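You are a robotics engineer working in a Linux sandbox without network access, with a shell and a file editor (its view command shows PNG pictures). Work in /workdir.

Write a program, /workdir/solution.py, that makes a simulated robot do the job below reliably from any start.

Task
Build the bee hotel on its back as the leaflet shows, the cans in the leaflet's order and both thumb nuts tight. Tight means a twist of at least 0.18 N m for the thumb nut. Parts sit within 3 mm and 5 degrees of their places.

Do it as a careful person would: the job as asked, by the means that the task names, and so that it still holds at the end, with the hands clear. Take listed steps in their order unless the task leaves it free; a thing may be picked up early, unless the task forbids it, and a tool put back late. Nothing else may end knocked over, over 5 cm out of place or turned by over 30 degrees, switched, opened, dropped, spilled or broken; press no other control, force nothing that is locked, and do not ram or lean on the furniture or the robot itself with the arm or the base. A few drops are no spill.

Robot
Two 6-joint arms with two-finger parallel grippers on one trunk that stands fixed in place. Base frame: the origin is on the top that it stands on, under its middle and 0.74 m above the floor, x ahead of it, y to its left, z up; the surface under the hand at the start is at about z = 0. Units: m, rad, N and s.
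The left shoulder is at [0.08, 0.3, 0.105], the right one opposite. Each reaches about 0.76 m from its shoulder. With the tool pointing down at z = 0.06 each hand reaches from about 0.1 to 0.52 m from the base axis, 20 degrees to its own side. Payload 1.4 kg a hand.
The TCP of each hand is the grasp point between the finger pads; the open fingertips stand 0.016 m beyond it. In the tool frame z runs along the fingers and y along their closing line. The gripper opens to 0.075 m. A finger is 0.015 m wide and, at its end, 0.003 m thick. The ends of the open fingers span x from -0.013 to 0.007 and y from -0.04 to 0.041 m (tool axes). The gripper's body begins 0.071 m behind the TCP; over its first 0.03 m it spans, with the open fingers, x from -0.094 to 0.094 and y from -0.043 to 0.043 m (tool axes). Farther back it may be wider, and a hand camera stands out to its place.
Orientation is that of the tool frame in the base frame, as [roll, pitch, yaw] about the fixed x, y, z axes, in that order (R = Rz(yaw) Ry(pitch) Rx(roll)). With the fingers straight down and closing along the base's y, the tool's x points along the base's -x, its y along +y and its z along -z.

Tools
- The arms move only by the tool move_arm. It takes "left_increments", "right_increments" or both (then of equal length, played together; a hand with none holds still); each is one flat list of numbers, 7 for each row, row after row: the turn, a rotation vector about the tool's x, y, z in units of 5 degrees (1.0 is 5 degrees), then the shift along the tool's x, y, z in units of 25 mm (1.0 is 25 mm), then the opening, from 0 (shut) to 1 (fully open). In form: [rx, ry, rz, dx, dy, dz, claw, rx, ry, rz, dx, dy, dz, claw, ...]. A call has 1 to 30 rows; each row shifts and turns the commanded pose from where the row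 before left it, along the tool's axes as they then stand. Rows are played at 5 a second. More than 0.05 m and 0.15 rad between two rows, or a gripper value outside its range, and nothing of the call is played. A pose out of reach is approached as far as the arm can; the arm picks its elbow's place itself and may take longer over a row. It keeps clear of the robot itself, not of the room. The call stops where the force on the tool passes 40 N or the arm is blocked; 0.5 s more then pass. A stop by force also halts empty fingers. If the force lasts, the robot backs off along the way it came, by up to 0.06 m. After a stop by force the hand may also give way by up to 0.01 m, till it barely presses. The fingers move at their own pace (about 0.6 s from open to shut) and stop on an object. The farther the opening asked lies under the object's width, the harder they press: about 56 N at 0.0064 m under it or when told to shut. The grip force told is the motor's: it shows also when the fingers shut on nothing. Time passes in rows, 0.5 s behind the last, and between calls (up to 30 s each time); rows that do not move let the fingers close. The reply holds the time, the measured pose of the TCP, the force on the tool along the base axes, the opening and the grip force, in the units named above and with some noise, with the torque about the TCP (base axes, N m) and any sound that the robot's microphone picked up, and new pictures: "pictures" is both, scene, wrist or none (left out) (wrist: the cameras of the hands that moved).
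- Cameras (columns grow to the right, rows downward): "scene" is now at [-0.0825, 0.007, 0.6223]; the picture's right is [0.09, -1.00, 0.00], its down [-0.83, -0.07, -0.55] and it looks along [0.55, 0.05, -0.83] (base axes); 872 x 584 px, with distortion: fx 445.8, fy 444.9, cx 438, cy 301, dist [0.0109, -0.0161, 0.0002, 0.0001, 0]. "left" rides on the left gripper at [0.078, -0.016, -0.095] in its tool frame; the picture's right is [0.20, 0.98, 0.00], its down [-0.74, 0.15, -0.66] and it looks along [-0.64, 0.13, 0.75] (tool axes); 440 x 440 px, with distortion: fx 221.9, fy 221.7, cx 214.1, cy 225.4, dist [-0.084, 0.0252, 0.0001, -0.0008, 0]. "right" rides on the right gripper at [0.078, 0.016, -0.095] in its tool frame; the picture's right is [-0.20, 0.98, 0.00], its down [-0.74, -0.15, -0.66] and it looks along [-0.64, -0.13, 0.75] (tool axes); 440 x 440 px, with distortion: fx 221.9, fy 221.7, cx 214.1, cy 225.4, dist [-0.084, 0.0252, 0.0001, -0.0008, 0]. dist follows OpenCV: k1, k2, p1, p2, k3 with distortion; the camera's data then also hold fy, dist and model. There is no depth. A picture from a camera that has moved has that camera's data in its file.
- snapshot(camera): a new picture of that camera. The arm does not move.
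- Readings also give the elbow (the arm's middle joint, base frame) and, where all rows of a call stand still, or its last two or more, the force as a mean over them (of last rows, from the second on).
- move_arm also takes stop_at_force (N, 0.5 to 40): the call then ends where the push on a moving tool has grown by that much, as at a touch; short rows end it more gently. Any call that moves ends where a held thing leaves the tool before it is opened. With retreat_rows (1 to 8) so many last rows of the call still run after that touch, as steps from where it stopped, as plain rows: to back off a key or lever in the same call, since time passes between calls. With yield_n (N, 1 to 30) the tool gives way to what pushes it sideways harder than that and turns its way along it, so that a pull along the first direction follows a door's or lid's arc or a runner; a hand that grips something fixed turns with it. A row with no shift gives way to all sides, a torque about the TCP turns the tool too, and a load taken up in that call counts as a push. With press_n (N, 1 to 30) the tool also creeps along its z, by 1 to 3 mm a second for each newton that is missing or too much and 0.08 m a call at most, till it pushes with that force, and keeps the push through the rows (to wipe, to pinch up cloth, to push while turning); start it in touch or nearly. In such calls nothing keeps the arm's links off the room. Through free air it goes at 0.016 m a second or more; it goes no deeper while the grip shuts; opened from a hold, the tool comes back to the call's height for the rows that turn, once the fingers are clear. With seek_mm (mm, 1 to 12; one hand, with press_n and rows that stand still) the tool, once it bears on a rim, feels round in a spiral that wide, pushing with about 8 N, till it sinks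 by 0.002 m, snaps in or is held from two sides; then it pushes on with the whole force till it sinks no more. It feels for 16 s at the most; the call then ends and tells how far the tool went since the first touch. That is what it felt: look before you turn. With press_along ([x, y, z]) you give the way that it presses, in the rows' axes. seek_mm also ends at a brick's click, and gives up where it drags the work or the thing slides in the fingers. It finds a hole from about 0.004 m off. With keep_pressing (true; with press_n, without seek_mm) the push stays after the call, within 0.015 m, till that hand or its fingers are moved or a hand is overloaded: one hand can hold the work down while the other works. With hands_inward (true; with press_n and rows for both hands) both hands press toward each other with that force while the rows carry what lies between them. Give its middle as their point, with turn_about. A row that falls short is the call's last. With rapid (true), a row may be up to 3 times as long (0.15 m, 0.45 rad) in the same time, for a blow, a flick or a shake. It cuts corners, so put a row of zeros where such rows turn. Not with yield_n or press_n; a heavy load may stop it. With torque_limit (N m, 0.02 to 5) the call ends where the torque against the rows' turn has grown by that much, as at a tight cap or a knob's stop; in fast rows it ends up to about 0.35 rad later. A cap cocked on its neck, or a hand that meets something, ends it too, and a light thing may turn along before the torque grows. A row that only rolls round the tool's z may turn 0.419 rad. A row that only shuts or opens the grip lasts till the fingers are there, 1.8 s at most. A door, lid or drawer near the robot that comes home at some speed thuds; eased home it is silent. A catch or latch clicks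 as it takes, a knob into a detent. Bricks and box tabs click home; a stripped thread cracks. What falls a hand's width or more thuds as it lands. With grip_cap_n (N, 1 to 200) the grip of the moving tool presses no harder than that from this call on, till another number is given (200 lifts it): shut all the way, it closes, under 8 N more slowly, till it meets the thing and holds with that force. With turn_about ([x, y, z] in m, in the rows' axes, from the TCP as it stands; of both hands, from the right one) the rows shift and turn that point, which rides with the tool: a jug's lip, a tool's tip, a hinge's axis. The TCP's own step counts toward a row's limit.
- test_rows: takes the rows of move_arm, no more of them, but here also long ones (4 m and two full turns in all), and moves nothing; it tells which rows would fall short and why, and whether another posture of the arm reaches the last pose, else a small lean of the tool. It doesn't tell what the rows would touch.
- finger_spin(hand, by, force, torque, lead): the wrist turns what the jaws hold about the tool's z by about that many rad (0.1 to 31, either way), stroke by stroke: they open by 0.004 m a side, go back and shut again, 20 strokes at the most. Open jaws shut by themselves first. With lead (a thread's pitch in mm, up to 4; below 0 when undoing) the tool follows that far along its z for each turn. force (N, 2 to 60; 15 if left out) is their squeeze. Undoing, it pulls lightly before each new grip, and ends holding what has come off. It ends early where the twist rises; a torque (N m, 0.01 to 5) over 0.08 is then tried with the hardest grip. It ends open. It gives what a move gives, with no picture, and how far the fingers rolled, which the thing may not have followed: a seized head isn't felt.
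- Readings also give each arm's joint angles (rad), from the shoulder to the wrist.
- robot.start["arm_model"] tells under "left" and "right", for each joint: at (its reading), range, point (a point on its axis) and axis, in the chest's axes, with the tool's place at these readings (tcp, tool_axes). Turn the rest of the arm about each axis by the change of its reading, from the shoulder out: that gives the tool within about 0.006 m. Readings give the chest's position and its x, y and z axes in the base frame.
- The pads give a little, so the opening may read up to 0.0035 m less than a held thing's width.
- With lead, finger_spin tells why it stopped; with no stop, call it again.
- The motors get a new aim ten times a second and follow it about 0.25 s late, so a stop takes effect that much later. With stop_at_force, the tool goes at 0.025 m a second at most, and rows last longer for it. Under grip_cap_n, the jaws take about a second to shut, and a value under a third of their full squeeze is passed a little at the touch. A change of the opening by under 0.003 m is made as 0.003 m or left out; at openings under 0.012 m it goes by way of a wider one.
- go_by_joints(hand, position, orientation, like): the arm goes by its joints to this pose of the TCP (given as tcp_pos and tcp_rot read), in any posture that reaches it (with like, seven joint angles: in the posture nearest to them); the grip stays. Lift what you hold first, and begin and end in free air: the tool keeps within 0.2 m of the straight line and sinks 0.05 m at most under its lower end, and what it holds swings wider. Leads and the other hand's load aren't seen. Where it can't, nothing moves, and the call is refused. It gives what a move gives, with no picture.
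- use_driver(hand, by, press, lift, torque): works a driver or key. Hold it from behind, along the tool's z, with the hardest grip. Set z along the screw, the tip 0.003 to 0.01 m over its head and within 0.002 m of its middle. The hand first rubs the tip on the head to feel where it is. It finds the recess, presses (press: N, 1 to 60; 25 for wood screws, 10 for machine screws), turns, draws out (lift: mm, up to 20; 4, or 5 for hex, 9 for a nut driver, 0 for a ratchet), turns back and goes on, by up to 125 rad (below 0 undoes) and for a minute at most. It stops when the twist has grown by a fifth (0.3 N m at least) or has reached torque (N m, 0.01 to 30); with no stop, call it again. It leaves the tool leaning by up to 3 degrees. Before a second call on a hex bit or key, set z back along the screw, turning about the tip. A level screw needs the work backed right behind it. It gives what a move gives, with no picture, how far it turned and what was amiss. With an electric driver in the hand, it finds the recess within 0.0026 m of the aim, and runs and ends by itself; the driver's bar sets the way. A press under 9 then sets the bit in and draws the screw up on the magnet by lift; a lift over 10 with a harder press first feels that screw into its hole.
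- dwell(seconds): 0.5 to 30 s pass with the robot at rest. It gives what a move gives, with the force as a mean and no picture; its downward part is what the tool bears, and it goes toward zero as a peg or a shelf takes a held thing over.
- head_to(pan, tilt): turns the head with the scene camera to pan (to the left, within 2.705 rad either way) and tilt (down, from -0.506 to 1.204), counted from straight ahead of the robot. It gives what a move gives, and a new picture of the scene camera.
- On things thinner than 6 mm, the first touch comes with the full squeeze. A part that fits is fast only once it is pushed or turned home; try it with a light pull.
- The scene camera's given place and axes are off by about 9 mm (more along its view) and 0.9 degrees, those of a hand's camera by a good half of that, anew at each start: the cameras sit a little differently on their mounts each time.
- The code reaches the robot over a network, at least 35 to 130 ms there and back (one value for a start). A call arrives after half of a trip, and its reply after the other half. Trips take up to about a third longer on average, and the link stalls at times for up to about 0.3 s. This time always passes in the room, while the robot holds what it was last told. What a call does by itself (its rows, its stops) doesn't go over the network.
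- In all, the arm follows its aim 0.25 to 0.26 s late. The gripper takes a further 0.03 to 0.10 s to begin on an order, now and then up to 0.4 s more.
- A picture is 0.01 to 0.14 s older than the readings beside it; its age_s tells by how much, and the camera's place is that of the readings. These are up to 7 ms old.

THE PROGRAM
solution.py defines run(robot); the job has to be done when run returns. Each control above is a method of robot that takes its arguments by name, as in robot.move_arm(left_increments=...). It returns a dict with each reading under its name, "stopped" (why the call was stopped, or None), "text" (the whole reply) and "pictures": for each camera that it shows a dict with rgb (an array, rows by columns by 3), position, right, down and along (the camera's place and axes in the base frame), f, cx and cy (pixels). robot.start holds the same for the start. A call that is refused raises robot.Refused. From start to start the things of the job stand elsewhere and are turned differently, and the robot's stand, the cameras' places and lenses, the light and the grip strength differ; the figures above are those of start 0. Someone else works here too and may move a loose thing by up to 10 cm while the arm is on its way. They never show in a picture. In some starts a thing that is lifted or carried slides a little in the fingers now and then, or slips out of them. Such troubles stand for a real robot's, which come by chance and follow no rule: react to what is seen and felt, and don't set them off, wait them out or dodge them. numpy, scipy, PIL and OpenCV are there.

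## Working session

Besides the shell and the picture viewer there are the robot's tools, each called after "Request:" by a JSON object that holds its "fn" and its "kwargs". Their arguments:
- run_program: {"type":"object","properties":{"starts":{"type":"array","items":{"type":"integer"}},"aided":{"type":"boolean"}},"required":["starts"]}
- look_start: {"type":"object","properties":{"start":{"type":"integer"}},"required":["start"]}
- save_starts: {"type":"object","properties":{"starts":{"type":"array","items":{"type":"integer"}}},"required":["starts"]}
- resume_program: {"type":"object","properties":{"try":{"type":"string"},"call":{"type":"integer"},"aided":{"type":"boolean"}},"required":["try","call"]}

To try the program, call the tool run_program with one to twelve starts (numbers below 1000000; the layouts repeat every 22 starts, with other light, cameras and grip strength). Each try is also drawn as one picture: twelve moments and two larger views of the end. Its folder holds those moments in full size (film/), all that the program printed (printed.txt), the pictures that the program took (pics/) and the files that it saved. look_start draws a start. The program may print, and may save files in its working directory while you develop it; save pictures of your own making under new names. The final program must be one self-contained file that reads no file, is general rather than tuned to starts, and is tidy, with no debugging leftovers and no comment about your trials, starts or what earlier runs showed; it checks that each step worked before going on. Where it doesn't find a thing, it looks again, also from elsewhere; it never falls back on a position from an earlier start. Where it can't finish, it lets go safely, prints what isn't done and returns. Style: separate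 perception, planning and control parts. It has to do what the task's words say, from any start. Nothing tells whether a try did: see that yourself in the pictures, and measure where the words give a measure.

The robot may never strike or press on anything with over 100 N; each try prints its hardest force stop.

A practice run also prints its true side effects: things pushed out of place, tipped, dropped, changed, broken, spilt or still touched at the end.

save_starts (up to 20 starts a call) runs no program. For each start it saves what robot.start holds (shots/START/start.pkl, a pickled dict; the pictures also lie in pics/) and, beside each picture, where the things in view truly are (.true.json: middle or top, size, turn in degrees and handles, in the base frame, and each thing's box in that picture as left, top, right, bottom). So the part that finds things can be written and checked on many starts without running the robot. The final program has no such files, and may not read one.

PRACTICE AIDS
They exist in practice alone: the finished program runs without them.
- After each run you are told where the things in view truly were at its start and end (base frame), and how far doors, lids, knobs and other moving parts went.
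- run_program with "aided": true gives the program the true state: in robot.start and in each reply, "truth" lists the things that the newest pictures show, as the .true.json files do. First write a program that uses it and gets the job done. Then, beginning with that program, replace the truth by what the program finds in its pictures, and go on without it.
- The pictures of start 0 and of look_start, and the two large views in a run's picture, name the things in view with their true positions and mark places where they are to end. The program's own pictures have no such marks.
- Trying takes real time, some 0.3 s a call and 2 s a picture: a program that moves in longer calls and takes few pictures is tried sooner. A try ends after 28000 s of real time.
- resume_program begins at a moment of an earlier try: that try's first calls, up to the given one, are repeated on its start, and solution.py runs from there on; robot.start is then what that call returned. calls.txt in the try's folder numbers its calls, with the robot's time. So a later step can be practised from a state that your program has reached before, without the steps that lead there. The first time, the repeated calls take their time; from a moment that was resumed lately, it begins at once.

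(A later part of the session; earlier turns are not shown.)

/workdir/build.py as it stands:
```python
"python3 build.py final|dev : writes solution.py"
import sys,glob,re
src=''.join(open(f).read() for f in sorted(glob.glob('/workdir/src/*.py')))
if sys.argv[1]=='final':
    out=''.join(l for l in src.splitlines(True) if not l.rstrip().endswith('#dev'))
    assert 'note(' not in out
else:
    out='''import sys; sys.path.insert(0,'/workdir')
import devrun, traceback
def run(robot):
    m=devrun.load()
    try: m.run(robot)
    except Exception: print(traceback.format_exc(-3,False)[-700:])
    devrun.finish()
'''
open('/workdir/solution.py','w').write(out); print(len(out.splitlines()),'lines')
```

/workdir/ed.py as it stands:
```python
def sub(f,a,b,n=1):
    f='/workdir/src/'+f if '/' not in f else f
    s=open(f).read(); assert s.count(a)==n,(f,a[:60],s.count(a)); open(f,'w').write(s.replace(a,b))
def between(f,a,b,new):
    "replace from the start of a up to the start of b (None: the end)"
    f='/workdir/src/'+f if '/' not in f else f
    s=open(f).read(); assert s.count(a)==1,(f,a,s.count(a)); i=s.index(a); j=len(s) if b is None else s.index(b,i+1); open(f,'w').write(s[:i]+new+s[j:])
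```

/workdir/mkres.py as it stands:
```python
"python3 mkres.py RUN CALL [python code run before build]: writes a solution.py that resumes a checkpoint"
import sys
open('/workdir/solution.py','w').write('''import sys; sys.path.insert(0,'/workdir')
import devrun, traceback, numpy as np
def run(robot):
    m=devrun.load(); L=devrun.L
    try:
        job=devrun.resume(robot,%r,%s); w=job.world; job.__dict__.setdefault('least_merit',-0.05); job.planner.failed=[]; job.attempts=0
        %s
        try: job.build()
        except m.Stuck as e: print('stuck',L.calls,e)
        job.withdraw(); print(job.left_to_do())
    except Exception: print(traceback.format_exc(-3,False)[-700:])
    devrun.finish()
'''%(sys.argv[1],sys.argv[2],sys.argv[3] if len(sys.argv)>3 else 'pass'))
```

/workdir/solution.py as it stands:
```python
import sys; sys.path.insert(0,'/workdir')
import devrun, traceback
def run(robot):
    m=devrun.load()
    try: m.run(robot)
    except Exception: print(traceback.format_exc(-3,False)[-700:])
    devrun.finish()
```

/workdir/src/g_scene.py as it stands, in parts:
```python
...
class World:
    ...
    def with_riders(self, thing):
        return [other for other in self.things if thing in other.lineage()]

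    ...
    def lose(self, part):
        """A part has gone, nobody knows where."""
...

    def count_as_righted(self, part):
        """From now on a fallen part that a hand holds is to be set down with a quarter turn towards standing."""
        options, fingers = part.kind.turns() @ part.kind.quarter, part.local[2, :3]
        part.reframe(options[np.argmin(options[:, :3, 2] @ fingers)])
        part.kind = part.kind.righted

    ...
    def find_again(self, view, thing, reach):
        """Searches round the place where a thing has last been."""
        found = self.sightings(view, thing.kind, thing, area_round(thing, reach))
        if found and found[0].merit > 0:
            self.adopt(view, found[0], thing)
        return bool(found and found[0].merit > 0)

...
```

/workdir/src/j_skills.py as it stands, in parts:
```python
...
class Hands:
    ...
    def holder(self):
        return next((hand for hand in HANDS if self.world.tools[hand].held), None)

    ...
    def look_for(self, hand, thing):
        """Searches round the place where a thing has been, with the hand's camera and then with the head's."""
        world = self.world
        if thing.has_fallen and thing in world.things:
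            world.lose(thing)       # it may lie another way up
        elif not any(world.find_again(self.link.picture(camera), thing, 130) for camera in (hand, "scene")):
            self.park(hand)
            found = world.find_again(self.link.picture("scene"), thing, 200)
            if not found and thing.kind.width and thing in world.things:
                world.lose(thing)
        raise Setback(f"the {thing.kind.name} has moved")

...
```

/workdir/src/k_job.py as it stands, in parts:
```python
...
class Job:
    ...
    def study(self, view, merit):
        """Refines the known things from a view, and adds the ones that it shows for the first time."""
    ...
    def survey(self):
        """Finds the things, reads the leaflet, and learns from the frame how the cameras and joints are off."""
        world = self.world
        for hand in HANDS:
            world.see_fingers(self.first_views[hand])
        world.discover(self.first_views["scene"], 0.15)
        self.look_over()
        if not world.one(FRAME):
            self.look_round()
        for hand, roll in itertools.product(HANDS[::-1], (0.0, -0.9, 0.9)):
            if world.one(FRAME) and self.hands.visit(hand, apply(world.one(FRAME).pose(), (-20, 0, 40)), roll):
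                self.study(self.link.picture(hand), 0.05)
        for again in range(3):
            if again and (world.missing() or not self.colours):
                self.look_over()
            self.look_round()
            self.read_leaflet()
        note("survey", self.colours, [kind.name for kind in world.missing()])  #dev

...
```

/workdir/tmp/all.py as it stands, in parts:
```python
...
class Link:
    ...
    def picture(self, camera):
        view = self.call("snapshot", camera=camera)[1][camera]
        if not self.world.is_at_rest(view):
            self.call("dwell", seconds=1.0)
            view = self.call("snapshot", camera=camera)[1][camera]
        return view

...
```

View /workdir/tmp/m.png

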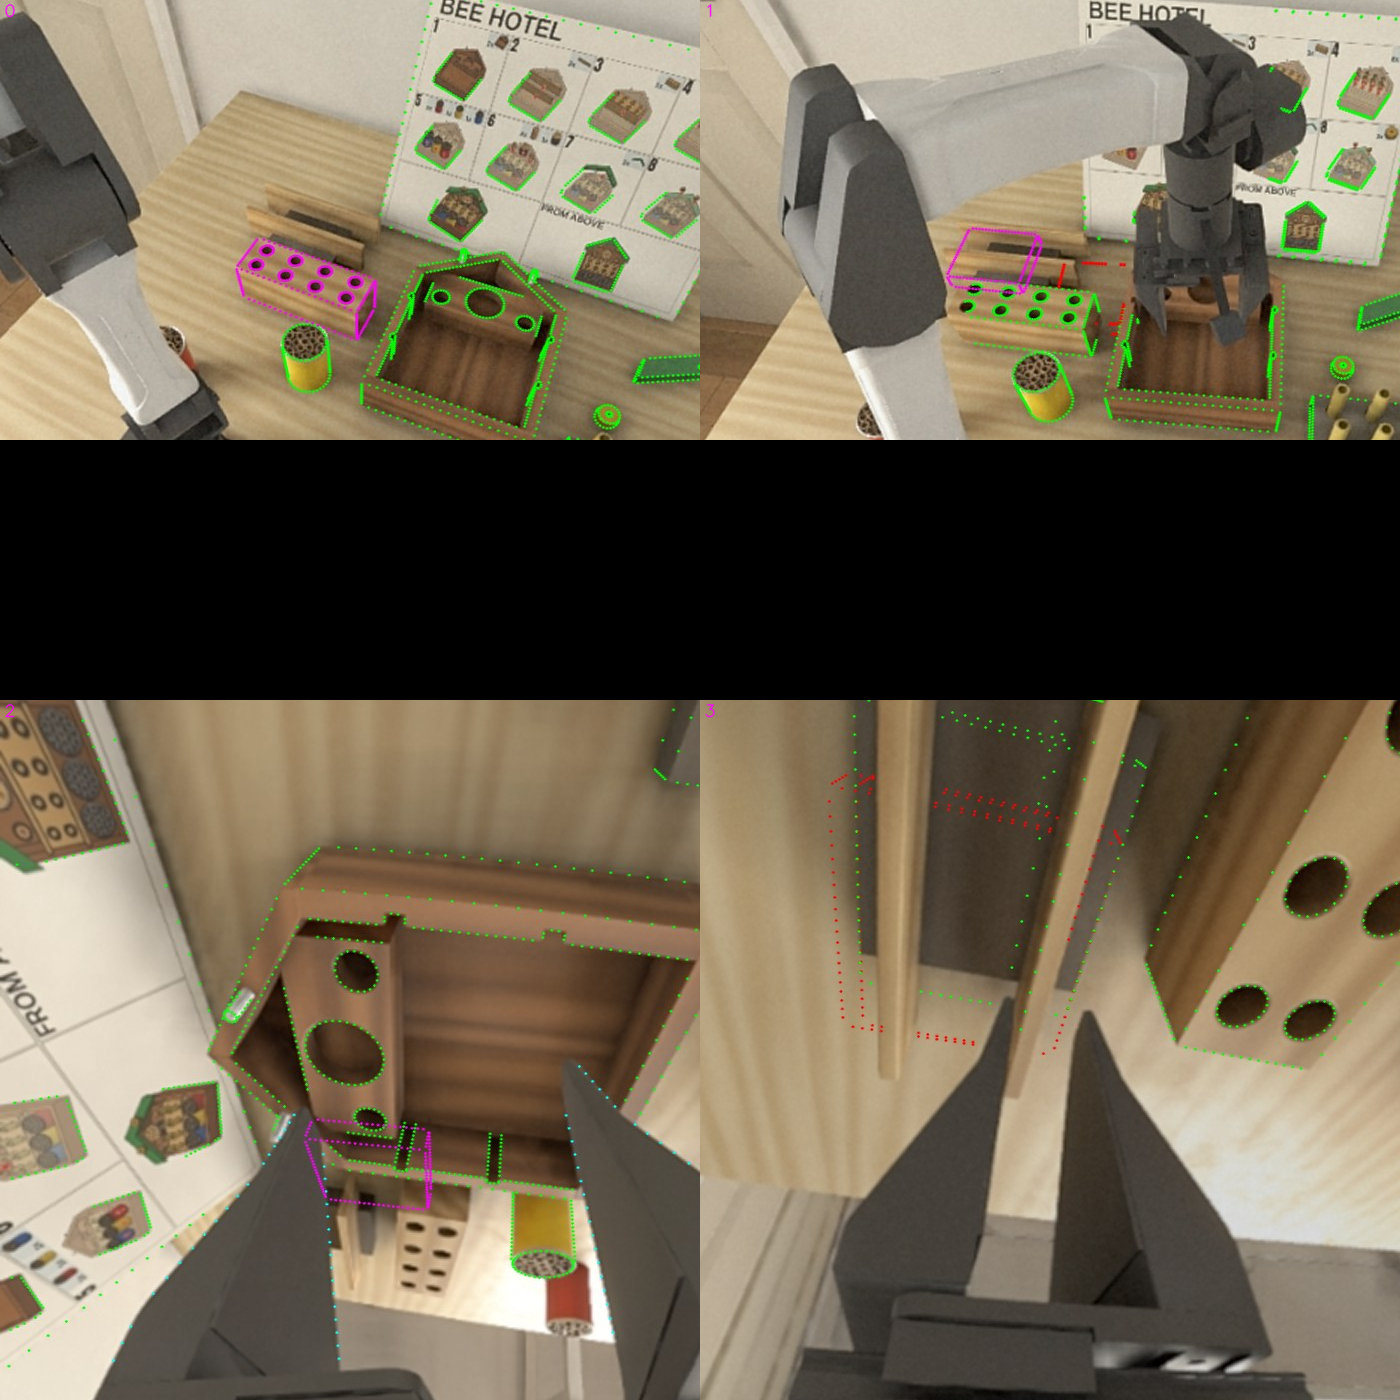

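```bash
cd /workdir; python3 - <<'E'
import glob,re,numpy as np
rows=[]
for f in sorted(glob.glob('runs/*/log.txt')):
    n=int(f.split('/')[1][:3])
    if n<38: continue
    t=open(f).read()
    if 'survey' not in t: continue
    head=t[:t.index('survey')]
    ad=[(int(m[1]),m[2],float(m[3]),float(m[4]),float(m[5])) for m in re.finditer(r'^ *(\d+) +[\d.]+ +adopt (.*?) \(([-\d.]+) ([-\d.]+) .*merit ([-\d.]+)',t,re.M)]
    st=[a for a in ad if a[1]=='stand']
    late=[(a[0],a[1],a[4]) for a in ad if a[0]>8 and a[0]<=int(head.splitlines()[-1].split()[0]) and a[1]!='stand']
    print(f.split('/')[1],[(a[0],round(a[2]),round(a[3]),a[4]) for a in st],late)
E
cat src/e_search.py | sed -n 1,100p
```

```text
045_start27 [(26, 418, 405, 0.01)] [(28, 'yellow can', 0.31)]
045_start28 [(4, 460, 458, 0.12)] []
045_start36 [(0, 406, 622, 0.25)] []
045_start40 [(0, 394, 75, 0.39)] [(18, 'thumb nut', 0.13), (18, 'cork', 0.19), (20, 'log', 0.14), (35, 'thumb nut', 0.31)]
045_start41 [(6, 471, 357, 0.17)] [(48, 'yellow can', 0.28)]
045_start42 [(0, 456, 348, 0.17)] []
045_start43 [(0, 476, 121, 0.26)] [(60, 'thumb nut', 0.15)]
045_start44 [(4, 422, 329, 0.16)] [(15, 'red can', 0.31)]
046_start27 [(26, 418, 407, 0.0)] [(15, 'yellow can', 0.43)]
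046_start45 [(0, 463, 257, 0.49)] [(35, 'log', 0.36)]
046_start46 [(0, 450, 317, 0.18)] []
046_start47 [(0, 442, 362, 0.24)] []
046_start48 [(25, 449, 386, 0.4)] []
046_start49 [(32, 435, 398, 0.08)] []
046_start50 [(4, 461, 463, 0.21)] []
046_start51 [(4, 413, 443, 0.23)] []
047_start0 [(4, 409, 349, 0.18)] [(11, 'red can', 0.43)]
047_start1 [(0, 461, 268, 0.46)] []
047_start10 [(0, 480, 237, 0.18)] [(22, 'log', 0.1)]
047_start15 [(4, 450, 467, 0.19)] [(35, 'thumb nut', 0.15)]
047_start2 [(8, 459, 329, 0.26)] []
047_start7 [(6, 403, 447, 0.17)] [(31, 'block', 0.39)]
048_start11 [(0, 454, 403, 0.21)] []
048_start16 [(0, 458, 427, 0.27)] []
048_start20 [(8, 464, 347, 0.23)] []
048_start3 [(0, 430, 353, 0.23)] []
048_start5 [(36, 446, 396, 0.11)] []
048_start8 [(4, 455, 598, 0.16)] []
053_start100 [(0, 454, 348, 0.19)] []
053_start101 [(0, 458, 215, 0.34)] [(34, 'thumb nut', 0.26), (60, 'log', 0.23)]
053_start104 [(4, 468, 441, 0.23)] []
053_start105 [(4, 471, 375, 0.11)] []
053_start106 [(0, 388, 71, 0.36)] [(18, 'cork', 0.2), (35, 'thumb nut', 0.31), (37, 'thumb nut', 0.09), (41, 'log', 0.09)]
053_start107 [(11, 426, 273, 0.09), (55, 471, 356, 0.14)] [(23, 'block', 0.28), (29, 'log', 0.07), (48, 'yellow can', 0.29)]
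060_start108 [(8, 466, 345, 0.15)] []
060_start109 [(0, 464, 127, 0.32)] [(35, 'log', 0.07), (88, 'thumb nut', 0.11)]
060_start110 [(15, 370, 233, 0.07), (24, 416, 382, 0.01)] [(11, 'red can', 0.35)]
060_start111 [(0, 468, 272, 0.36)] []
060_start112 [(0, 448, 316, 0.19)] []
060_start113 [(4, 455, 370, 0.14)] [(39, 'thumb nut', 0.35)]
060_start114 [(25, 452, 385, 0.35)] []
060_start115 [(8, 443, 406, 0.22)] []


# ======================================================================================
# Perception: searching a picture for a thing by its colours
# ======================================================================================

class Search:
    """Looks for things in one view from a known pose. They count where they stand so far ahead of the blockers."""

    UNSEEN = 0.3    # what a hidden spot counts

    def __init__(self, view, camera, blockers, ahead=12):
        self.view, self.eye, self.to_camera, self.blockers = view, camera[:3, 3], inverse(camera), blockers
        self.depths = np.full(view.coarse_rays.shape[:2], 1e5, np.float32)
        for solid, pose, margin in blockers:
            self.draw(solid, pose, margin)
        self.depths -= ahead

    def draw(self, solid, pose, margin):
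        """Enters the depth of a solid's front for each pixel that it covers."""
        corners = apply(pose, solid.corners + unit(solid.corners - solid.centre) * margin)
        if (corners[:, 2] > 5).all():
            mask, planes = np.zeros(self.depths.shape, np.uint8), solid.planes @ inverse(pose)
            cv2.fillConvexPoly(mask, cv2.convexHull((self.view.project(corners) / 2).round().astype(np.int32)), 1)
            fronts, covered = planes[planes[:, 3] > 0], mask > 0
            depths = fronts[:, 3] / np.maximum(-self.view.coarse_rays[covered] @ fronts[:, :3].T, 1e-6)
            depths = np.minimum(depths.max(1, initial=0), corners[:, 2].max())
            self.depths[covered] = np.minimum(self.depths[covered], depths)

    def visible(self, points):
        """Pixels of points in the base frame, and whether each is in plain sight."""
        seen = apply(self.to_camera, points).astype(np.float32)
        pixels = self.view.project(seen)
        columns, rows = np.moveaxis(np.clip(pixels + 1, 0, self.view.size - 1).astype(int) // 2, -1, 0)
        return pixels, self.view.shows(seen, pixels) & (self.depths[rows, columns] > seen[..., 2])

    def changes(self, points):
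        """For the points in sight, how much their colours differ from those in an earlier picture, if there is one."""
        (pixels, visible), earlier = self.visible(points), self.view.earlier
        if not earlier:
            return np.zeros(0)
        before = earlier.project(apply(inverse(earlier.read_pose) @ self.view.read_pose @ self.to_camera, points))
        differences = sample(self.view.tints, pixels) - sample(earlier.tints, before)
        return np.linalg.norm(differences[visible] * (1, 3, 2), axis=1)

    def table_tint(self):
        """The table's colour in this picture, if enough of it shows."""
        pixels, visible = self.visible(at_height(grid(100, 480, -400, 400, 10), 0))
        pixels = pixels[visible]
        tints = sample(self.view.tints, pixels[sample(self.view.image, pixels).max(-1) < 245])
        return np.median(tints, 0) if len(tints) > 60 else None

    def colour_scores(self, shape, poses, limit=150):
        """For each pose in the base frame: how well the spots have their paints, and the surroundings not."""
        step = max(1, len(shape.spots) // limit)
        spots, normals, paints = shape.spots[::step], shape.normals[::step], shape.paints[::step]
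        rotations = poses[:, :3, :3].transpose(0, 2, 1)
        points = spots @ rotations + poses[:, None, :3, 3]
        weights = np.clip(((normals @ rotations) * unit(self.eye - points)).sum(-1) - 0.15, 0, 0.5)
        pixels, visible = self.visible(points)
        logs, shares = 0, 1e-6
        for paint in set(paints):
            own = paints == paint
            values = np.where(visible[:, own], sample(self.view.likeness(paint), pixels[:, own]), self.UNSEEN)
            weight = weights[:, own].sum(1) + 1e-6
            logs += np.sqrt(weight) * np.log((values * weights[:, own]).sum(1) / weight + 0.03)
            shares += np.sqrt(weight)
        middle, bearings = pixels.mean(1, keepdims=True), circle(1, 8)
        halo = middle + (1.3 * ((pixels - middle) @ bearings.T).max(1) + 3)[..., None] * bearings
        return np.exp(logs / shares) * (1 - 0.6 * sample(self.view.likeness(shape.main_paint()), halo).mean(1))

    def candidates(self, shape, rest, yaws, area, count):
        """The likeliest poses of a shape that lies as rest does, within an area and a range of yaws."""
        corners = apply(rest, shape.corners())
        radius, height = np.linalg.norm(corners[:, :2], axis=1).max(), corners[:, 2].mean()
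        pitch = float(np.clip(radius / 7, 3.5, 14))
        yaw_pitch = 1.8 * pitch / radius if yaws[1] > yaws[0] else 0
        places = grid(*area, pitch)
        pixels, visible = self.visible(places @ np.eye(2, 3) + (*corners[:, :2].mean(0), height))
        density = sample(self.view.likeness(shape.main_paint()), pixels) * visible
        near, wide = (ndimage.uniform_filter(density, max(1, round(size * radius / pitch))) for size in (1, 3.5))
        order = np.argsort((0.7 * wide - near).ravel())[:600 if yaw_pitch else 3000]
        places = places.reshape(-1, 2)[order[near.ravel()[order] > 0.04]]
        trials = np.array([(*place, yaw) for place in places
                           for yaw in np.arange(yaws[0], yaws[1] + 1e-6, yaw_pitch or 1)])
        nudges = np.array(list(itertools.product((-1, 0, 1), (-1, 0, 1), (-1, 0, 1) if yaw_pitch else (0,))))
        best = []
        for level in range(4 if len(trials) else 0):
            scores = np.concatenate([self.colour_scores(shape, level_poses(part) @ rest, 200 if level else 50)
                                     for part in np.array_split(trials, 1 + len(trials) // 2000)])
            best = []
            for index in np.argsort(-scores)[:400]:
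                if len(best) < 2 * count and all(
                        np.linalg.norm(trials[index, :2] - other[:2]) > min(0.8 * radius, 30) or
                        abs(wrap(trials[index, 2] - other[2], max(yaws[1] - yaws[0], 3))) > 0.5 for _, other in best):
                    best.append((scores[index], trials[index]))
            trials = np.vstack([trial + nudges * (pitch, pitch, yaw_pitch) * 0.7 / 1.8 ** level for _, trial in best])
        return [(score, level_poses(trial) @ rest) for score, trial in best[:count]]
```

```bash
cd /workdir; cat runs/04[5-9]*/log.txt runs/053*/log.txt runs/060*/log.txt | grep " pick " | sed 's/.* pick \(.*\) \(left\|right\) \(\[.*\]\).*/\1 \3/' | sort | uniq -c | sort -k2 | grep -v "can \[True\]"; grep " pick .*False" runs/04[5-9]*/log.txt runs/053*/log.txt runs/060*/log.txt | grep "True" | cut -c1-120
```

```text
     90 block [True]
      2 blue can [False]
     12 blue can [True, True]
      1 cane [False, False]
    560 cane [True, True]
      4 cane [True]
      6 cane on its side [True]
      2 cork [False]
    152 cork [True]
     18 cork on its side [True]
      1 divider [False, False]
      1 divider [False, None]
      4 divider [False, True]
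     15 divider [False]
      1 divider [True, False]
    167 divider [True, True]
     42 divider [True]
      5 divider on its end [False]
      1 divider on its end [None]
     15 divider on its end [True]
     49 divider on its side [True]
      2 log [False]
     96 log [True]
     10 log on its side [True]
      1 red can [False]
     10 red can [True, True]
      4 red can on its side [True]
      1 roof [False]
    112 roof [True]
      1 thumb nut [False, True, True]
     37 thumb nut [False]
    119 thumb nut [True, True, True]
    207 thumb nut [True]
     12 yellow can [True, True]
      1 yellow can on its side [False]
     22 yellow can on its side [True]
runs/045_start27/log.txt:  33   71.5 pick divider left [True, False] (452.0 395.0 8.0 y-0.9 l0.0) pitch 0.00
runs/045_start28/log.txt: 595  692.8 pick thumb nut left [False, True, True] (384.6 305.9 76.0 y-14.9 l0.1) pitch 0.12
runs/047_start0/log.txt:  62  122.3 pick divider left [False, True] (386.3 342.6 8.1 y0.1 l0.1) pitch 0.00
runs/047_start0/log.txt:  64  123.4 pick divider left [False, True] (386.3 342.7 8.1 y0.2 l0.2) pitch 0.00
runs/060_start110/log.txt:  27   69.8 pick divider left [False, True] (398.1 380.3 7.9 y-179.6 l0.3) pitch 0.00
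runs/060_start110/log.txt:  29   71.1 pick divider left [False, True] (398.0 380.4 7.9 y-179.6 l0.4) pitch 0.00
```

```bash
cd /workdir; cat > tmp/e1.py <<'E'
from ed import sub
sub('src/j_skills.py','''            found = world.find_again(self.link.picture("scene"), thing, 200)
            if not found and thing.kind.width and thing in world.things:
                world.lose(thing)
''','''            if not world.find_again(self.link.picture("scene"), thing, 200) and thing in world.things:
                (world.lose if thing.kind.width else world.forget)(thing)
''')
sub('src/g_scene.py','''    def count_as_righted(self, part):''','''    def forget(self, holder):
        """A holder is not where it has seemed to be. If it has yet to give a part, it can be discovered afresh."""
        riders = self.with_riders(holder)
        if holder.kind.contents and len(riders) > len(holder.kind.contents):
            self.things = [thing for thing in self.things if thing not in riders]

    def count_as_righted(self, part):''')
sub('src/k_job.py','''(-20, 0, 40)), roll):
                self.study(self.link.picture(hand), 0.05)''','''(-20, 0, 40)), roll):
                self.study(self.link.picture(hand), 0.1)''')
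E
PYTHONPATH=. python3 tmp/e1.py; ls runs/060_start110/cp | sort -n | head -3; sed -n 22,25p runs/060_start110/calls.txt; python3 mkres.py 060_start110 23 "job.least_merit=0.05; w.enter(m.STAND,m.level_pose(330,-330,0,0.3),w.one(m.STAND)); job.steps=job.steps[:1]+[(m.NUT,[])]"
```

```text
23.pkl
32.pkl
67.pkl
22 62.9 s move_arm
23 63.0 s snapshot
24 63.3 s snapshot
25 65.6 s move_arm
```

Request:
{"fn": "resume_program", "kwargs": {"try": "runs/060_start110", "call": 23}}

```text
start 110: the program ran to its end; ended at 168 s after 82 calls; force stops 0; side effects: none; picture: runs/061_start110/film.png
truly, at the start (base frame, m): bee hotel frame middle [0.332, 0.076, 0.039], turned -87.0 degrees; divider board middle [0.389, 0.34, 0.031], turned -90.0 degrees; divider board middle [0.441, 0.341, 0.031], turned -90.0 degrees; cane block middle [0.31, 0.295, 0.031], turned -90.0 degrees; bamboo cane middle [0.191, -0.091, 0.042], turned -89.0 degrees; bamboo cane middle [0.233, -0.09, 0.042], turned -89.0 degrees; bamboo cane middle [0.192, -0.135, 0.042], turned -89.0 degrees; bamboo cane middle [0.234, -0.134, 0.042], turned -89.0 degrees; bamboo cane middle [0.193, -0.179, 0.042], turned -89.0 degrees; bamboo cane middle [0.235, -0.178, 0.042], turned -89.0 degrees; bamboo cane middle [0.194, -0.223, 0.042], turned -89.0 degrees; bamboo cane middle [0.236, -0.222, 0.042], turned -89.0 degrees; nesting can middle [0.069, 0.152, 0.036], turned -130.0 degrees; nesting can middle [0.213, 0.244, 0.036], turned -119.0 degrees; nesting can middle [0.14, 0.389, 0.036], turned -132.0 degrees; drilled log middle [0.19, -0.369, 0.027], turned -117.0 degrees
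truly, at the end (base frame, m): bee hotel frame middle [0.332, 0.076, 0.039], turned -87.0 degrees; divider board middle [0.343, 0.076, 0.033], turned 93.0 degrees; divider board middle [0.277, 0.073, 0.033], turned 93.0 degrees; cane block middle [0.31, 0.295, 0.031], turned -90.0 degrees; bamboo cane middle [0.191, -0.091, 0.042], turned -89.0 degrees; bamboo cane middle [0.233, -0.09, 0.042], turned -89.0 degrees; bamboo cane middle [0.192, -0.135, 0.042], turned -89.0 degrees; bamboo cane middle [0.234, -0.134, 0.042], turned -89.0 degrees; bamboo cane middle [0.193, -0.179, 0.042], turned -89.0 degrees; bamboo cane middle [0.235, -0.178, 0.042], turned -89.0 degrees; bamboo cane middle [0.194, -0.223, 0.042], turned -89.0 degrees; bamboo cane middle [0.236, -0.222, 0.042], turned -89.0 degrees; nesting can middle [0.069, 0.152, 0.036], turned -130.0 degrees; nesting can middle [0.213, 0.244, 0.036], turned -119.0 degrees; nesting can middle [0.14, 0.389, 0.036], turned -132.0 degrees; drilled log middle [0.19, -0.369, 0.027], turned -117.0 degrees
Trying again: the stand has moved.
[]
calls 105 clock 167.6 real 112 cpu 7
```

```bash
cd /workdir; cp -r src bak/src_ctx16c; python3 build.py final; python3 -m py_compile solution.py; awk 'length>120' solution.py | wc -l; grep -n "#dev\|note(\|open(\|devrun\|pickle\|truth\|/workdir" solution.py; grep -n -i "start [0-9]\|trial\b\|earlier run\|debug\|TODO" solution.py; sed -n 1,32p solution.py; cp solution.py bak/final_ctx16c.py
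```

```text
3003 lines
0
1067:            trials = np.vstack([trial + nudges * (pitch, pitch, yaw_pitch) * 0.7 / 1.8 ** level for _, trial in best])
1068:        return [(score, level_poses(trial) @ rest) for score, trial in best[:count]]
"""Builds the bee hotel on its back as its leaflet shows.

Perception fits edge models of the parts to the pictures of all three cameras, and learns the errors of the
cameras and of the arms' readings along the way. Planning chooses grips, postures and ways through the air.
Control moves the hands by what they see and feel. The job, at the end, takes the leaflet's steps in their
order and checks each before it goes on.
"""
import functools
import itertools
import math
from dataclasses import dataclass, replace

import cv2
import numpy as np
from scipy import ndimage
from scipy.optimize import linear_sum_assignment
from scipy.sparse.csgraph import dijkstra
from scipy.spatial import ConvexHull
from scipy.spatial.transform import Rotation

# ======================================================================================
# Geometry. Lengths are in mm and angles in rad; a pose is a 4 x 4 matrix, and a twist
# is a small change of a pose in its own axes: three turns, then three shifts.
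# ======================================================================================

DEG = math.pi / 180
UP = np.array([0.0, 0.0, 1.0])


def turn(vector):
    return cv2.Rodrigues(np.asarray(vector, float))[0]
```

Request:
{"fn": "run_program", "kwargs": {"starts": [116,117,118,119,120,121,122,123,124,125]}}

```text
start 116: the simulator could not run this start; take another

start 117: the program ran to its end; ended at 1958 s after 1110 calls; force stops 0; side effects: none; picture: runs/062_start117/film.png
truly, at the start (base frame, m): bee hotel frame middle [0.375, 0.21, 0.039], turned -90.0 degrees; divider board middle [0.382, 0.453, 0.031], turned -112.0 degrees; divider board middle [0.43, 0.433, 0.031], turned -112.0 degrees; cane block middle [0.256, 0.551, 0.031], turned 86.0 degrees; bamboo cane middle [0.297, 0.028, 0.042], turned -93.0 degrees; bamboo cane middle [0.339, 0.026, 0.042], turned -93.0 degrees; bamboo cane middle [0.295, -0.016, 0.042], turned -93.0 degrees; bamboo cane middle [0.337, -0.018, 0.042], turned -93.0 degrees; bamboo cane middle [0.293, -0.06, 0.042], turned -93.0 degrees; bamboo cane middle [0.335, -0.062, 0.042], turned -93.0 degrees; bamboo cane middle [0.29, -0.104, 0.042], turned -93.0 degrees; bamboo cane middle [0.332, -0.106, 0.042], turned -93.0 degrees; nesting can middle [0.169, 0.225, 0.036], turned 9.0 degrees; nesting can middle [0.4, 0.606, 0.036], turned -158.0 degrees; drilled log middle [0.131, 0.086, 0.027], turned 55.0 degrees; drilled cork middle [0.33, 0.081, 0.023], turned -76.0 degrees
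truly, at the end (base frame, m): bee hotel frame middle [0.373, 0.211, 0.039], turned -90.0 degrees; divider board middle [0.385, 0.212, 0.033], turned 90.0 degrees; divider board middle [0.319, 0.212, 0.033], turned 90.0 degrees; cane block middle [0.352, 0.211, 0.041], turned -90.0 degrees; bamboo cane middle [0.366, 0.233, 0.068], turned -30.0 degrees; bamboo cane middle [0.366, 0.191, 0.068], turned -135.0 degrees; bamboo cane middle [0.365, 0.149, 0.068], turned -75.0 degrees; bamboo cane middle [0.338, 0.191, 0.068], turned -60.0 degrees; bamboo cane middle [0.338, 0.149, 0.068], turned -105.0 degrees; bamboo cane middle [0.338, 0.275, 0.068], turned -45.0 degrees; bamboo cane middle [0.365, 0.275, 0.068], turned -30.0 degrees; bamboo cane middle [0.339, 0.232, 0.068], turned -46.0 degrees; nesting can middle [0.287, 0.266, 0.046], turned -96.0 degrees; nesting can middle [0.288, 0.211, 0.046], turned 97.0 degrees; nesting can middle [0.287, 0.154, 0.046], turned 9.0 degrees; drilled log middle [0.42, 0.211, 0.053], turned 114.0 degrees
The leaflet's cans, from left to right: blue, yellow, red.
Trying again: the red can has slipped out.
Trying again: the red can has slipped out.
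Trying again: the roof has slipped out.
Trying again: the thumb nut has slipped out.
A thumb nut is tight: the wrist has felt 0.47 N m.
A thumb nut is tight: the wrist has felt 0.46 N m.
The bee hotel is built, and both thumb nuts are tight.

start 118: the simulator could not run this start; take another

start 119: the simulator could not run this start; take another

start 120: the program ran to its end; ended at 1537 s after 948 calls; force stops 0; side effects: none; picture: runs/062_start120/film.png
truly, at the start (base frame, m): bee hotel frame middle [0.327, 0.001, 0.039], turned -89.0 degrees; divider board middle [0.446, 0.243, 0.031], turned -90.0 degrees; divider board middle [0.498, 0.243, 0.031], turned -90.0 degrees; cane block middle [0.361, 0.282, 0.031], turned -77.0 degrees; bamboo cane middle [0.259, -0.157, 0.042], turned -95.0 degrees; bamboo cane middle [0.301, -0.161, 0.042], turned -95.0 degrees; bamboo cane middle [0.255, -0.201, 0.042], turned -95.0 degrees; bamboo cane middle [0.297, -0.205, 0.042], turned -95.0 degrees; bamboo cane middle [0.251, -0.245, 0.042], turned -95.0 degrees; bamboo cane middle [0.293, -0.249, 0.042], turned -95.0 degrees; bamboo cane middle [0.247, -0.289, 0.042], turned -95.0 degrees; bamboo cane middle [0.289, -0.293, 0.042], turned -95.0 degrees; nesting can middle [0.255, 0.172, 0.036], turned -76.0 degrees; nesting can middle [0.174, 0.29, 0.036], turned -78.0 degrees; nesting can middle [0.112, 0.14, 0.036], turned 147.0 degrees; drilled cork middle [0.283, -0.359, 0.023], turned -6.0 degrees
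truly, at the end (base frame, m): bee hotel frame middle [0.327, 0.001, 0.039], turned -89.0 degrees; divider board middle [0.338, 0.002, 0.033], turned 91.0 degrees; divider board middle [0.272, 0.001, 0.033], turned 91.0 degrees; cane block middle [0.305, 0.001, 0.041], turned -89.0 degrees; bamboo cane middle [0.291, 0.021, 0.068], turned -103.0 degrees; bamboo cane middle [0.319, -0.062, 0.068], turned -89.0 degrees; bamboo cane middle [0.317, 0.022, 0.068], turned -74.0 degrees; bamboo cane middle [0.316, 0.064, 0.068], turned -59.0 degrees; bamboo cane middle [0.319, -0.02, 0.068], turned -44.0 degrees; bamboo cane middle [0.29, 0.063, 0.068], turned -74.0 degrees; bamboo cane middle [0.292, -0.021, 0.068], turned -29.0 degrees; bamboo cane middle [0.292, -0.063, 0.068], turned -59.0 degrees; nesting can middle [0.238, 0.055, 0.046], turned 151.0 degrees; nesting can middle [0.24, -0.001, 0.046], turned 164.0 degrees; nesting can middle [0.241, -0.057, 0.046], turned 88.0 degrees; drilled log middle [0.372, 0.002, 0.053], turned 126.0 degrees
The leaflet's cans, from left to right: blue, yellow, red.
A thumb nut is tight: the wrist has felt 0.49 N m.
A thumb nut is tight: the wrist has felt 0.45 N m.
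The bee hotel is built, and both thumb nuts are tight.

start 121: the program ran to its end; ended at 1332 s after 843 calls; force stops 0; side effects: none; picture: runs/062_start121/film.png
truly, at the start (base frame, m): bee hotel frame middle [0.316, 0.143, 0.039], turned -93.0 degrees; divider board middle [0.427, 0.415, 0.031], turned -99.0 degrees; divider board middle [0.478, 0.407, 0.031], turned -99.0 degrees; cane block middle [0.309, 0.437, 0.031], turned 99.0 degrees; bamboo cane middle [0.203, -0.019, 0.042], turned -116.0 degrees; bamboo cane middle [0.241, -0.037, 0.042], turned -116.0 degrees; bamboo cane middle [0.184, -0.059, 0.042], turned -116.0 degrees; bamboo cane middle [0.221, -0.077, 0.042], turned -116.0 degrees; bamboo cane middle [0.164, -0.098, 0.042], turned -116.0 degrees; bamboo cane middle [0.202, -0.116, 0.042], turned -116.0 degrees; bamboo cane middle [0.145, -0.138, 0.042], turned -116.0 degrees; bamboo cane middle [0.183, -0.156, 0.042], turned -116.0 degrees; nesting can middle [0.237, 0.297, 0.036], turned 14.0 degrees; nesting can middle [0.151, 0.388, 0.036], turned 110.0 degrees; nesting can middle [0.059, 0.442, 0.036], turned 5.0 degrees; drilled log middle [0.313, -0.011, 0.027], turned 170.0 degrees
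truly, at the end (base frame, m): bee hotel frame middle [0.316, 0.145, 0.039], turned -93.0 degrees; divider board middle [0.262, 0.149, 0.033], turned -93.0 degrees; divider board middle [0.327, 0.144, 0.033], turned 87.0 degrees; cane block middle [0.295, 0.146, 0.041], turned -93.0 degrees; bamboo cane middle [0.306, 0.125, 0.068], turned -123.0 degrees; bamboo cane middle [0.279, 0.125, 0.068], turned -78.0 degrees; bamboo cane middle [0.309, 0.166, 0.068], turned -79.0 degrees; bamboo cane middle [0.304, 0.082, 0.068], turned -78.0 degrees; bamboo cane middle [0.284, 0.209, 0.068], turned -64.0 degrees; bamboo cane middle [0.277, 0.084, 0.068], turned -94.0 degrees; bamboo cane middle [0.311, 0.208, 0.068], turned -49.0 degrees; bamboo cane middle [0.282, 0.168, 0.068], turned -79.0 degrees; nesting can middle [0.232, 0.206, 0.046], turned -140.0 degrees; nesting can middle [0.23, 0.15, 0.046], turned -88.0 degrees; nesting can middle [0.227, 0.095, 0.046], turned 106.0 degrees; drilled log middle [0.363, 0.142, 0.053], turned -179.0 degrees
The leaflet's cans, from left to right: blue, yellow, red.
Trying again: the thumb nut has moved.
A thumb nut is tight: the wrist has felt 0.45 N m.
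A thumb nut is tight: the wrist has felt 0.49 N m.
The bee hotel is built, and both thumb nuts are tight.

start 122: the simulator could not run this start; take another

start 123: the simulator could not run this start; take another

start 124: the simulator could not run this start; take another

start 125: the program ran to its end; ended at 1350 s after 870 calls; force stops 0; side effects: none; picture: runs/062_start125/film.png
truly, at the start (base frame, m): bee hotel frame middle [0.379, 0.211, 0.039], turned -96.0 degrees; divider board middle [0.446, 0.451, 0.031], turned -89.0 degrees; divider board middle [0.498, 0.452, 0.031], turned -89.0 degrees; cane block middle [0.322, 0.45, 0.031], turned -54.0 degrees; bamboo cane middle [0.266, 0.039, 0.042], turned -87.0 degrees; bamboo cane middle [0.308, 0.041, 0.042], turned -87.0 degrees; bamboo cane middle [0.268, -0.005, 0.042], turned -87.0 degrees; bamboo cane middle [0.31, -0.003, 0.042], turned -87.0 degrees; bamboo cane middle [0.271, -0.049, 0.042], turned -87.0 degrees; bamboo cane middle [0.313, -0.047, 0.042], turned -87.0 degrees; bamboo cane middle [0.274, -0.093, 0.042], turned -87.0 degrees; bamboo cane middle [0.316, -0.091, 0.042], turned -87.0 degrees; nesting can middle [0.148, 0.197, 0.036], turned 122.0 degrees; nesting can middle [0.328, 0.64, 0.036], turned -157.0 degrees; nesting can middle [0.077, 0.478, 0.036], turned -83.0 degrees; drilled log middle [0.229, -0.213, 0.027], turned -156.0 degrees
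truly, at the end (base frame, m): bee hotel frame middle [0.38, 0.21, 0.039], turned -97.0 degrees; divider board middle [0.326, 0.217, 0.033], turned 83.0 degrees; divider board middle [0.391, 0.21, 0.033], turned 83.0 degrees; cane block middle [0.358, 0.213, 0.041], turned -97.0 degrees; bamboo cane middle [0.337, 0.152, 0.068], turned -51.0 degrees; bamboo cane middle [0.352, 0.277, 0.068], turned -52.0 degrees; bamboo cane middle [0.374, 0.233, 0.068], turned -37.0 degrees; bamboo cane middle [0.378, 0.274, 0.068], turned -37.0 degrees; bamboo cane middle [0.348, 0.235, 0.068], turned -37.0 degrees; bamboo cane middle [0.342, 0.194, 0.068], turned -52.0 degrees; bamboo cane middle [0.369, 0.191, 0.068], turned -52.0 degrees; bamboo cane middle [0.364, 0.15, 0.068], turned -37.0 degrees; nesting can middle [0.3, 0.276, 0.046], turned -64.0 degrees; nesting can middle [0.294, 0.22, 0.046], turned -88.0 degrees; nesting can middle [0.287, 0.165, 0.046], turned 60.0 degrees; drilled log middle [0.426, 0.205, 0.053], turned -87.0 degrees
The leaflet's cans, from left to right: blue, yellow, red.
A thumb nut is tight: the wrist has felt 0.48 N m.
A thumb nut is tight: the wrist has felt 0.54 N m.
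The bee hotel is built, and both thumb nuts are tight.
```

```bash
cd /workdir; for d in runs/062*; do echo $d $(ls $d | tr '\n' ' ') pics=$(ls $d/pics 2>/dev/null | wc -l) "$(tail -1 $d/calls.txt 2>/dev/null)"; tail -3 $d/printed.txt 2>/dev/null | cut -c1-160; done; free -m; df -h /workdir /tmp | tail -2; dmesg 2>/dev/null | tail -5; ps aux --sort=-rss | head -5 | cut -c1-150
```

```text
runs/062_start116 pics printed.txt solution.py pics=20 
runs/062_start117 calls.txt film film.png pics printed.txt solution.py pics=654 1110 1957.8 s move_arm
A thumb nut is tight: the wrist has felt 0.47 N m.
A thumb nut is tight: the wrist has felt 0.46 N m.
The bee hotel is built, and both thumb nuts are tight.
runs/062_start118 pics printed.txt solution.py pics=22 
runs/062_start119 pics printed.txt solution.py pics=18 
runs/062_start120 calls.txt film film.png pics printed.txt solution.py pics=548 948 1536.9 s move_arm
A thumb nut is tight: the wrist has felt 0.49 N m.
A thumb nut is tight: the wrist has felt 0.45 N m.
The bee hotel is built, and both thumb nuts are tight.
runs/062_start121 calls.txt film film.png pics printed.txt solution.py pics=464 843 1331.7 s move_arm
A thumb nut is tight: the wrist has felt 0.45 N m.
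A thumb nut is tight: the wrist has felt 0.49 N m.
The bee hotel is built, and both thumb nuts are tight.
runs/062_start122 pics printed.txt solution.py pics=30 
runs/062_start123 pics printed.txt solution.py pics=26 
runs/062_start124 pics printed.txt solution.py pics=34 
The leaflet's cans, from left to right: blue, yellow, red.
runs/062_start125 calls.txt film film.png pics printed.txt solution.py pics=484 870 1350.2 s move_arm
A thumb nut is tight: the wrist has felt 0.48 N m.
A thumb nut is tight: the wrist has felt 0.54 N m.
The bee hotel is built, and both thumb nuts are tight.
               total        used        free      shared  buff/cache   available
Mem:            3984         416        3070          13         783        3567
Swap:              0           0           0
/dev/vda        252G   22G   60G  27% /
/dev/vda        252G   22G   60G  27% /
USER       PID %CPU %MEM    VSZ   RSS TTY      STAT START   TIME COMMAND
root         1  0.5  0.3  69208 15960 ?        S<Ll Dec27   7:23 /process_api --firecracker-init --addr 0.0.0.0:2024 --max-ws-buffer-size 32768 --bloc
agent    10275  0.0  0.1   7112  4224 ?        R    18:17   0:00 ps aux --sort=-rss
agent    10166  0.0  0.0   6220  3428 ?        S    18:17   0:00 bash /dev/fd/3
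```

```bash
cd /workdir; cat src/d_view.py | sed -n 1,110p; sed -n 100,149p src/e_search.py
```

```text
# ======================================================================================
# Perception: pictures
# ======================================================================================

# A paint's logarithmic green, red over green and blue over green, less the table's; then their deviations.
PAINTS = {
    "table": ((0.0, 0.0, 0.0), (0.45, 0.035, 0.05)),
    "cedar": ((-0.67, 0.24, -0.11), (0.4, 0.05, 0.07)),
    "pine": ((-0.27, 0.12, -0.14), (0.3, 0.045, 0.06)),
    "hole": ((-1.3, 0.12, -0.4), (0.45, 0.25, 0.4)),
    "bamboo": ((-0.38, 0.04, -0.41), (0.35, 0.04, 0.1)),
    "grey": ((-0.62, -0.045, 0.135), (0.35, 0.045, 0.06)),
    "red": ((-1.15, 0.88, 0.0), (0.4, 0.22, 0.12)),
    "yellow": ((-0.15, 0.1, -1.05), (0.4, 0.08, 0.3)),
    "blue": ((-0.75, -0.4, 0.67), (0.4, 0.15, 0.18)),
    "reeds": ((-0.8, 0.08, -0.02), (0.4, 0.07, 0.09)),
    "cork": ((-0.35, 0.15, -0.12), (0.35, 0.045, 0.055)),
    "bark": ((-1.08, 0.065, 0.045), (0.3, 0.05, 0.07)),
    "green": ((-0.5, -0.62, -0.22), (0.4, 0.16, 0.1)),
    "brass": ((-0.4, 0.16, -0.77), (0.45, 0.07, 0.2)),
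    "paper": ((0.2, -0.14, 0.24), (0.3, 0.05, 0.07)),
    "print": ((-0.5, 0.08, 0.0), (0.45, 0.15, 0.17)),
}


def sample(image, pixels):
    """Bilinear values of an image at pixels of any shape (..., 2)."""
    flat = np.asarray(pixels, np.float32).reshape(-1, 2)
    padded = np.zeros((-(-len(flat) // 512) * 512 or 512, 2), np.float32)
    padded[:len(flat)] = flat
    values = cv2.remap(image, padded.reshape(-1, 512, 2), None, cv2.INTER_LINEAR, borderMode=cv2.BORDER_REPLICATE)
    return values.reshape((-1,) + image.shape[2:])[:len(flat)].reshape(np.shape(pixels)[:-1] + image.shape[2:])


class View:
    """One picture with its lens, and the camera's pose as the robot reads it."""

    def __init__(self, camera, picture):
        self.camera = camera
        self.rgb = np.asarray(picture["rgb"])[..., :3]
        self.image = self.rgb.astype(np.float32)
        self.size = np.array(self.rgb.shape[1::-1])
        self.focal = np.array([picture["f"], picture.get("fy", picture["f"])], float)
        self.centre = np.array([picture["cx"], picture["cy"]], float)
        self.lens = np.array(picture.get("dist", np.zeros(5)), float)
        axes = np.array([picture["right"], picture["down"], picture["along"]]).T
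        self.read_pose = pose_of(Rotation.from_matrix(axes).as_matrix(), np.array(picture["position"]) * 1000)
        self.gradients, self.likenesses = {}, {}
        self.table_tint, self.earlier = None, None

    def shares_pose(self, pose):
        return np.abs(self.read_pose - pose)[:3, :3].max() < 0.02

    def project(self, points):
        """Pixels of points that are given in the camera's axes."""
        depth = np.maximum(points[..., 2], 1.0)
        x, y = np.clip(points[..., 0] / depth, -2, 2), np.clip(points[..., 1] / depth, -2, 2)
        k1, k2, p1, p2, k3 = self.lens
        r2 = x * x + y * y
        gain = 1 + r2 * (k1 + r2 * (k2 + r2 * k3))
        return np.stack([x * gain + 2 * p1 * x * y + p2 * (r2 + 2 * x * x),
                         y * gain + 2 * p2 * x * y + p1 * (r2 + 2 * y * y)], -1) * self.focal + self.centre

    def rays(self, pixels):
        pixels = np.asarray(pixels, float)
        rays = np.concatenate([(pixels - self.centre) / self.focal, np.ones(pixels.shape[:-1] + (1,))], -1)
        for _ in range(8):
            rays[..., :2] += (pixels - self.project(rays)) / self.focal
        return rays

    def shows(self, points, pixels=None, border=3):
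        pixels = self.project(points) if pixels is None else pixels
        ahead = points[..., 2] > np.maximum(10, 0.55 * np.linalg.norm(points[..., :2], axis=-1))
        return ahead & (pixels > border).all(-1) & (pixels < self.size - 1 - border).all(-1)

    def coarse_rays(self):
        """The rays of every other column and row."""
        return self.rays(grid(0, self.size[0] - 1, 0, self.size[1] - 1, 2))

    def tints(self):
        return np.log(cv2.GaussianBlur(self.image, (0, 0), 0.7) + 6) @ np.float32([[0, 1, 0], [1, -1, -1], [0, 0, 1]])

    def likeness(self, paint):
        """For each pixel, from 0 to 1, how surely it shows this paint and not the table."""
        def kernel(name):
            mean, deviation = np.float32(PAINTS[name])
            return 1 / (1 + (((self.tints - self.table_tint - mean) / deviation) ** 2).sum(-1) / 6) ** 4

        if paint not in self.likenesses:
            own = kernel(paint)
            self.likenesses[paint] = own if paint == "table" else own / (own + self.likeness("table") + 0.04)
        return self.likenesses[paint]

    def gradient(self, blur):
        """The colour gradients along columns and rows, relative to the local brightness."""
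        if blur not in self.gradients:
            smooth = cv2.GaussianBlur(self.image, (0, 0), blur)
            level = cv2.GaussianBlur(self.image.mean(2), (0, 0), 5)[..., None] + 25
            self.gradients[blur] = [cv2.Sobel(smooth, -1, dx, 1 - dx, ksize=3, scale=(blur + 0.5) / 8) / level
                                    for dx in (1, 0)]
        return self.gradients[blur]

    def contrast(self, pixels, normals, dark, blur):
        """How strong an edge across each normal is; with dark set, only one that darkens that way."""
        along_u, along_v = (sample(image, pixels) for image in self.gradient(blur))
        across = along_u * normals[..., :1] + along_v * normals[..., 1:]

def propped_poses(searches, shape, relief, tilts, area, count):
    """By the colours in several views, the likeliest poses of a shape on other things; tilts limit pitch and roll."""
    dice, corners = np.random.default_rng(0), shape.corners()
    size, ends = np.ptp(corners, axis=0).max(), shape.rods[0][0] if shape.rods else corners
    points = skin(shape.solids, max(5.0, size / 12))
    seeds = dice.uniform((*area[::2], 0), (*area[1::2], 130), (200000, 3))
    density = dice.random(len(seeds))
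    for search in searches:
        pixels, visible = search.visible(seeds)
        density *= np.where(visible, sample(search.view.likeness(shape.main_paint()), pixels), search.UNSEEN) + 0.05

    def judge(trials):
        poses = level_poses(trials[:, :3])
        poses[:, :3, :3] = Rotation.from_euler("ZYX", trials[:, 2:]).as_matrix()
        poses, hangs = relief.rested(poses @ pose_of(None, -corners.mean(0)), points)
        colours = np.mean([search.colour_scores(shape, poses, 70) for search in searches], 0)
        return poses, colours * (0.55 + 0.45 * np.exp(-(hangs / 12) ** 2))

    places = np.tile(seeds[np.argsort(-density)[:1500], :2], (8, 1)) + dice.normal(size=(12000, 2)) * size / 10
    yaws = dice.uniform(-math.pi, math.pi, len(places))
    trials = np.c_[places, yaws, dice.uniform(-1, 1, (len(places), 2)) ** 3 * tilts]
    scatter = np.r_[size / 10, size / 10, 0.25, 0.25 * np.array(tilts)]
    for level in range(9):
        poses, scores = map(np.concatenate, zip(*map(judge, np.array_split(trials, 1 + len(trials) // 1500))))
        marks, best = np.sort(apply_each(poses, ends), 1), []
        for index in np.argsort(-scores)[:1000]:
            if len(best) < 48 - 5 * level and (np.abs(marks[best] - marks[index]).max((1, 2)) > size / 6).all():
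                best.append(index)
        jitter = dice.normal(size=(60, 1, 5)) * scatter * 0.72 ** level
        trials = np.vstack([trials[best], (trials[best] + jitter).reshape(-1, 5)])
        trials[:, 3:] = np.clip(trials[:, 3:], np.negative(tilts), tilts)
    return poses[best[:count]]


def joint_fit(searches, shape, pose):
    """Fits a shape to the edges in several views; gives a fit with their mean score, and the pose in the base frame."""
    pose, prior = (pose, spread(4, 4)) if is_propped(pose) else (flattened(pose), spread((0.2, 0.2, 4), (4, 4, 1)))
    for _ in range(2):
        doubt, fits = prior, []
        for search in searches:
            fit = best_fit(search.view, shape, search.to_camera @ pose, doubt + spread(0.4, 1.2), search.blockers, 16)
            if fit:
                fits.append(fit)
                pose = inverse(search.to_camera) @ fit.pose
                doubt = np.linalg.inv(np.linalg.inv(doubt) + 0.2 * fit.information)
    if not fits:
        return None, pose
    score = np.average([fit.score for fit in fits], weights=[fit.count for fit in fits])
    return replace(fits[0], score=score), pose
```

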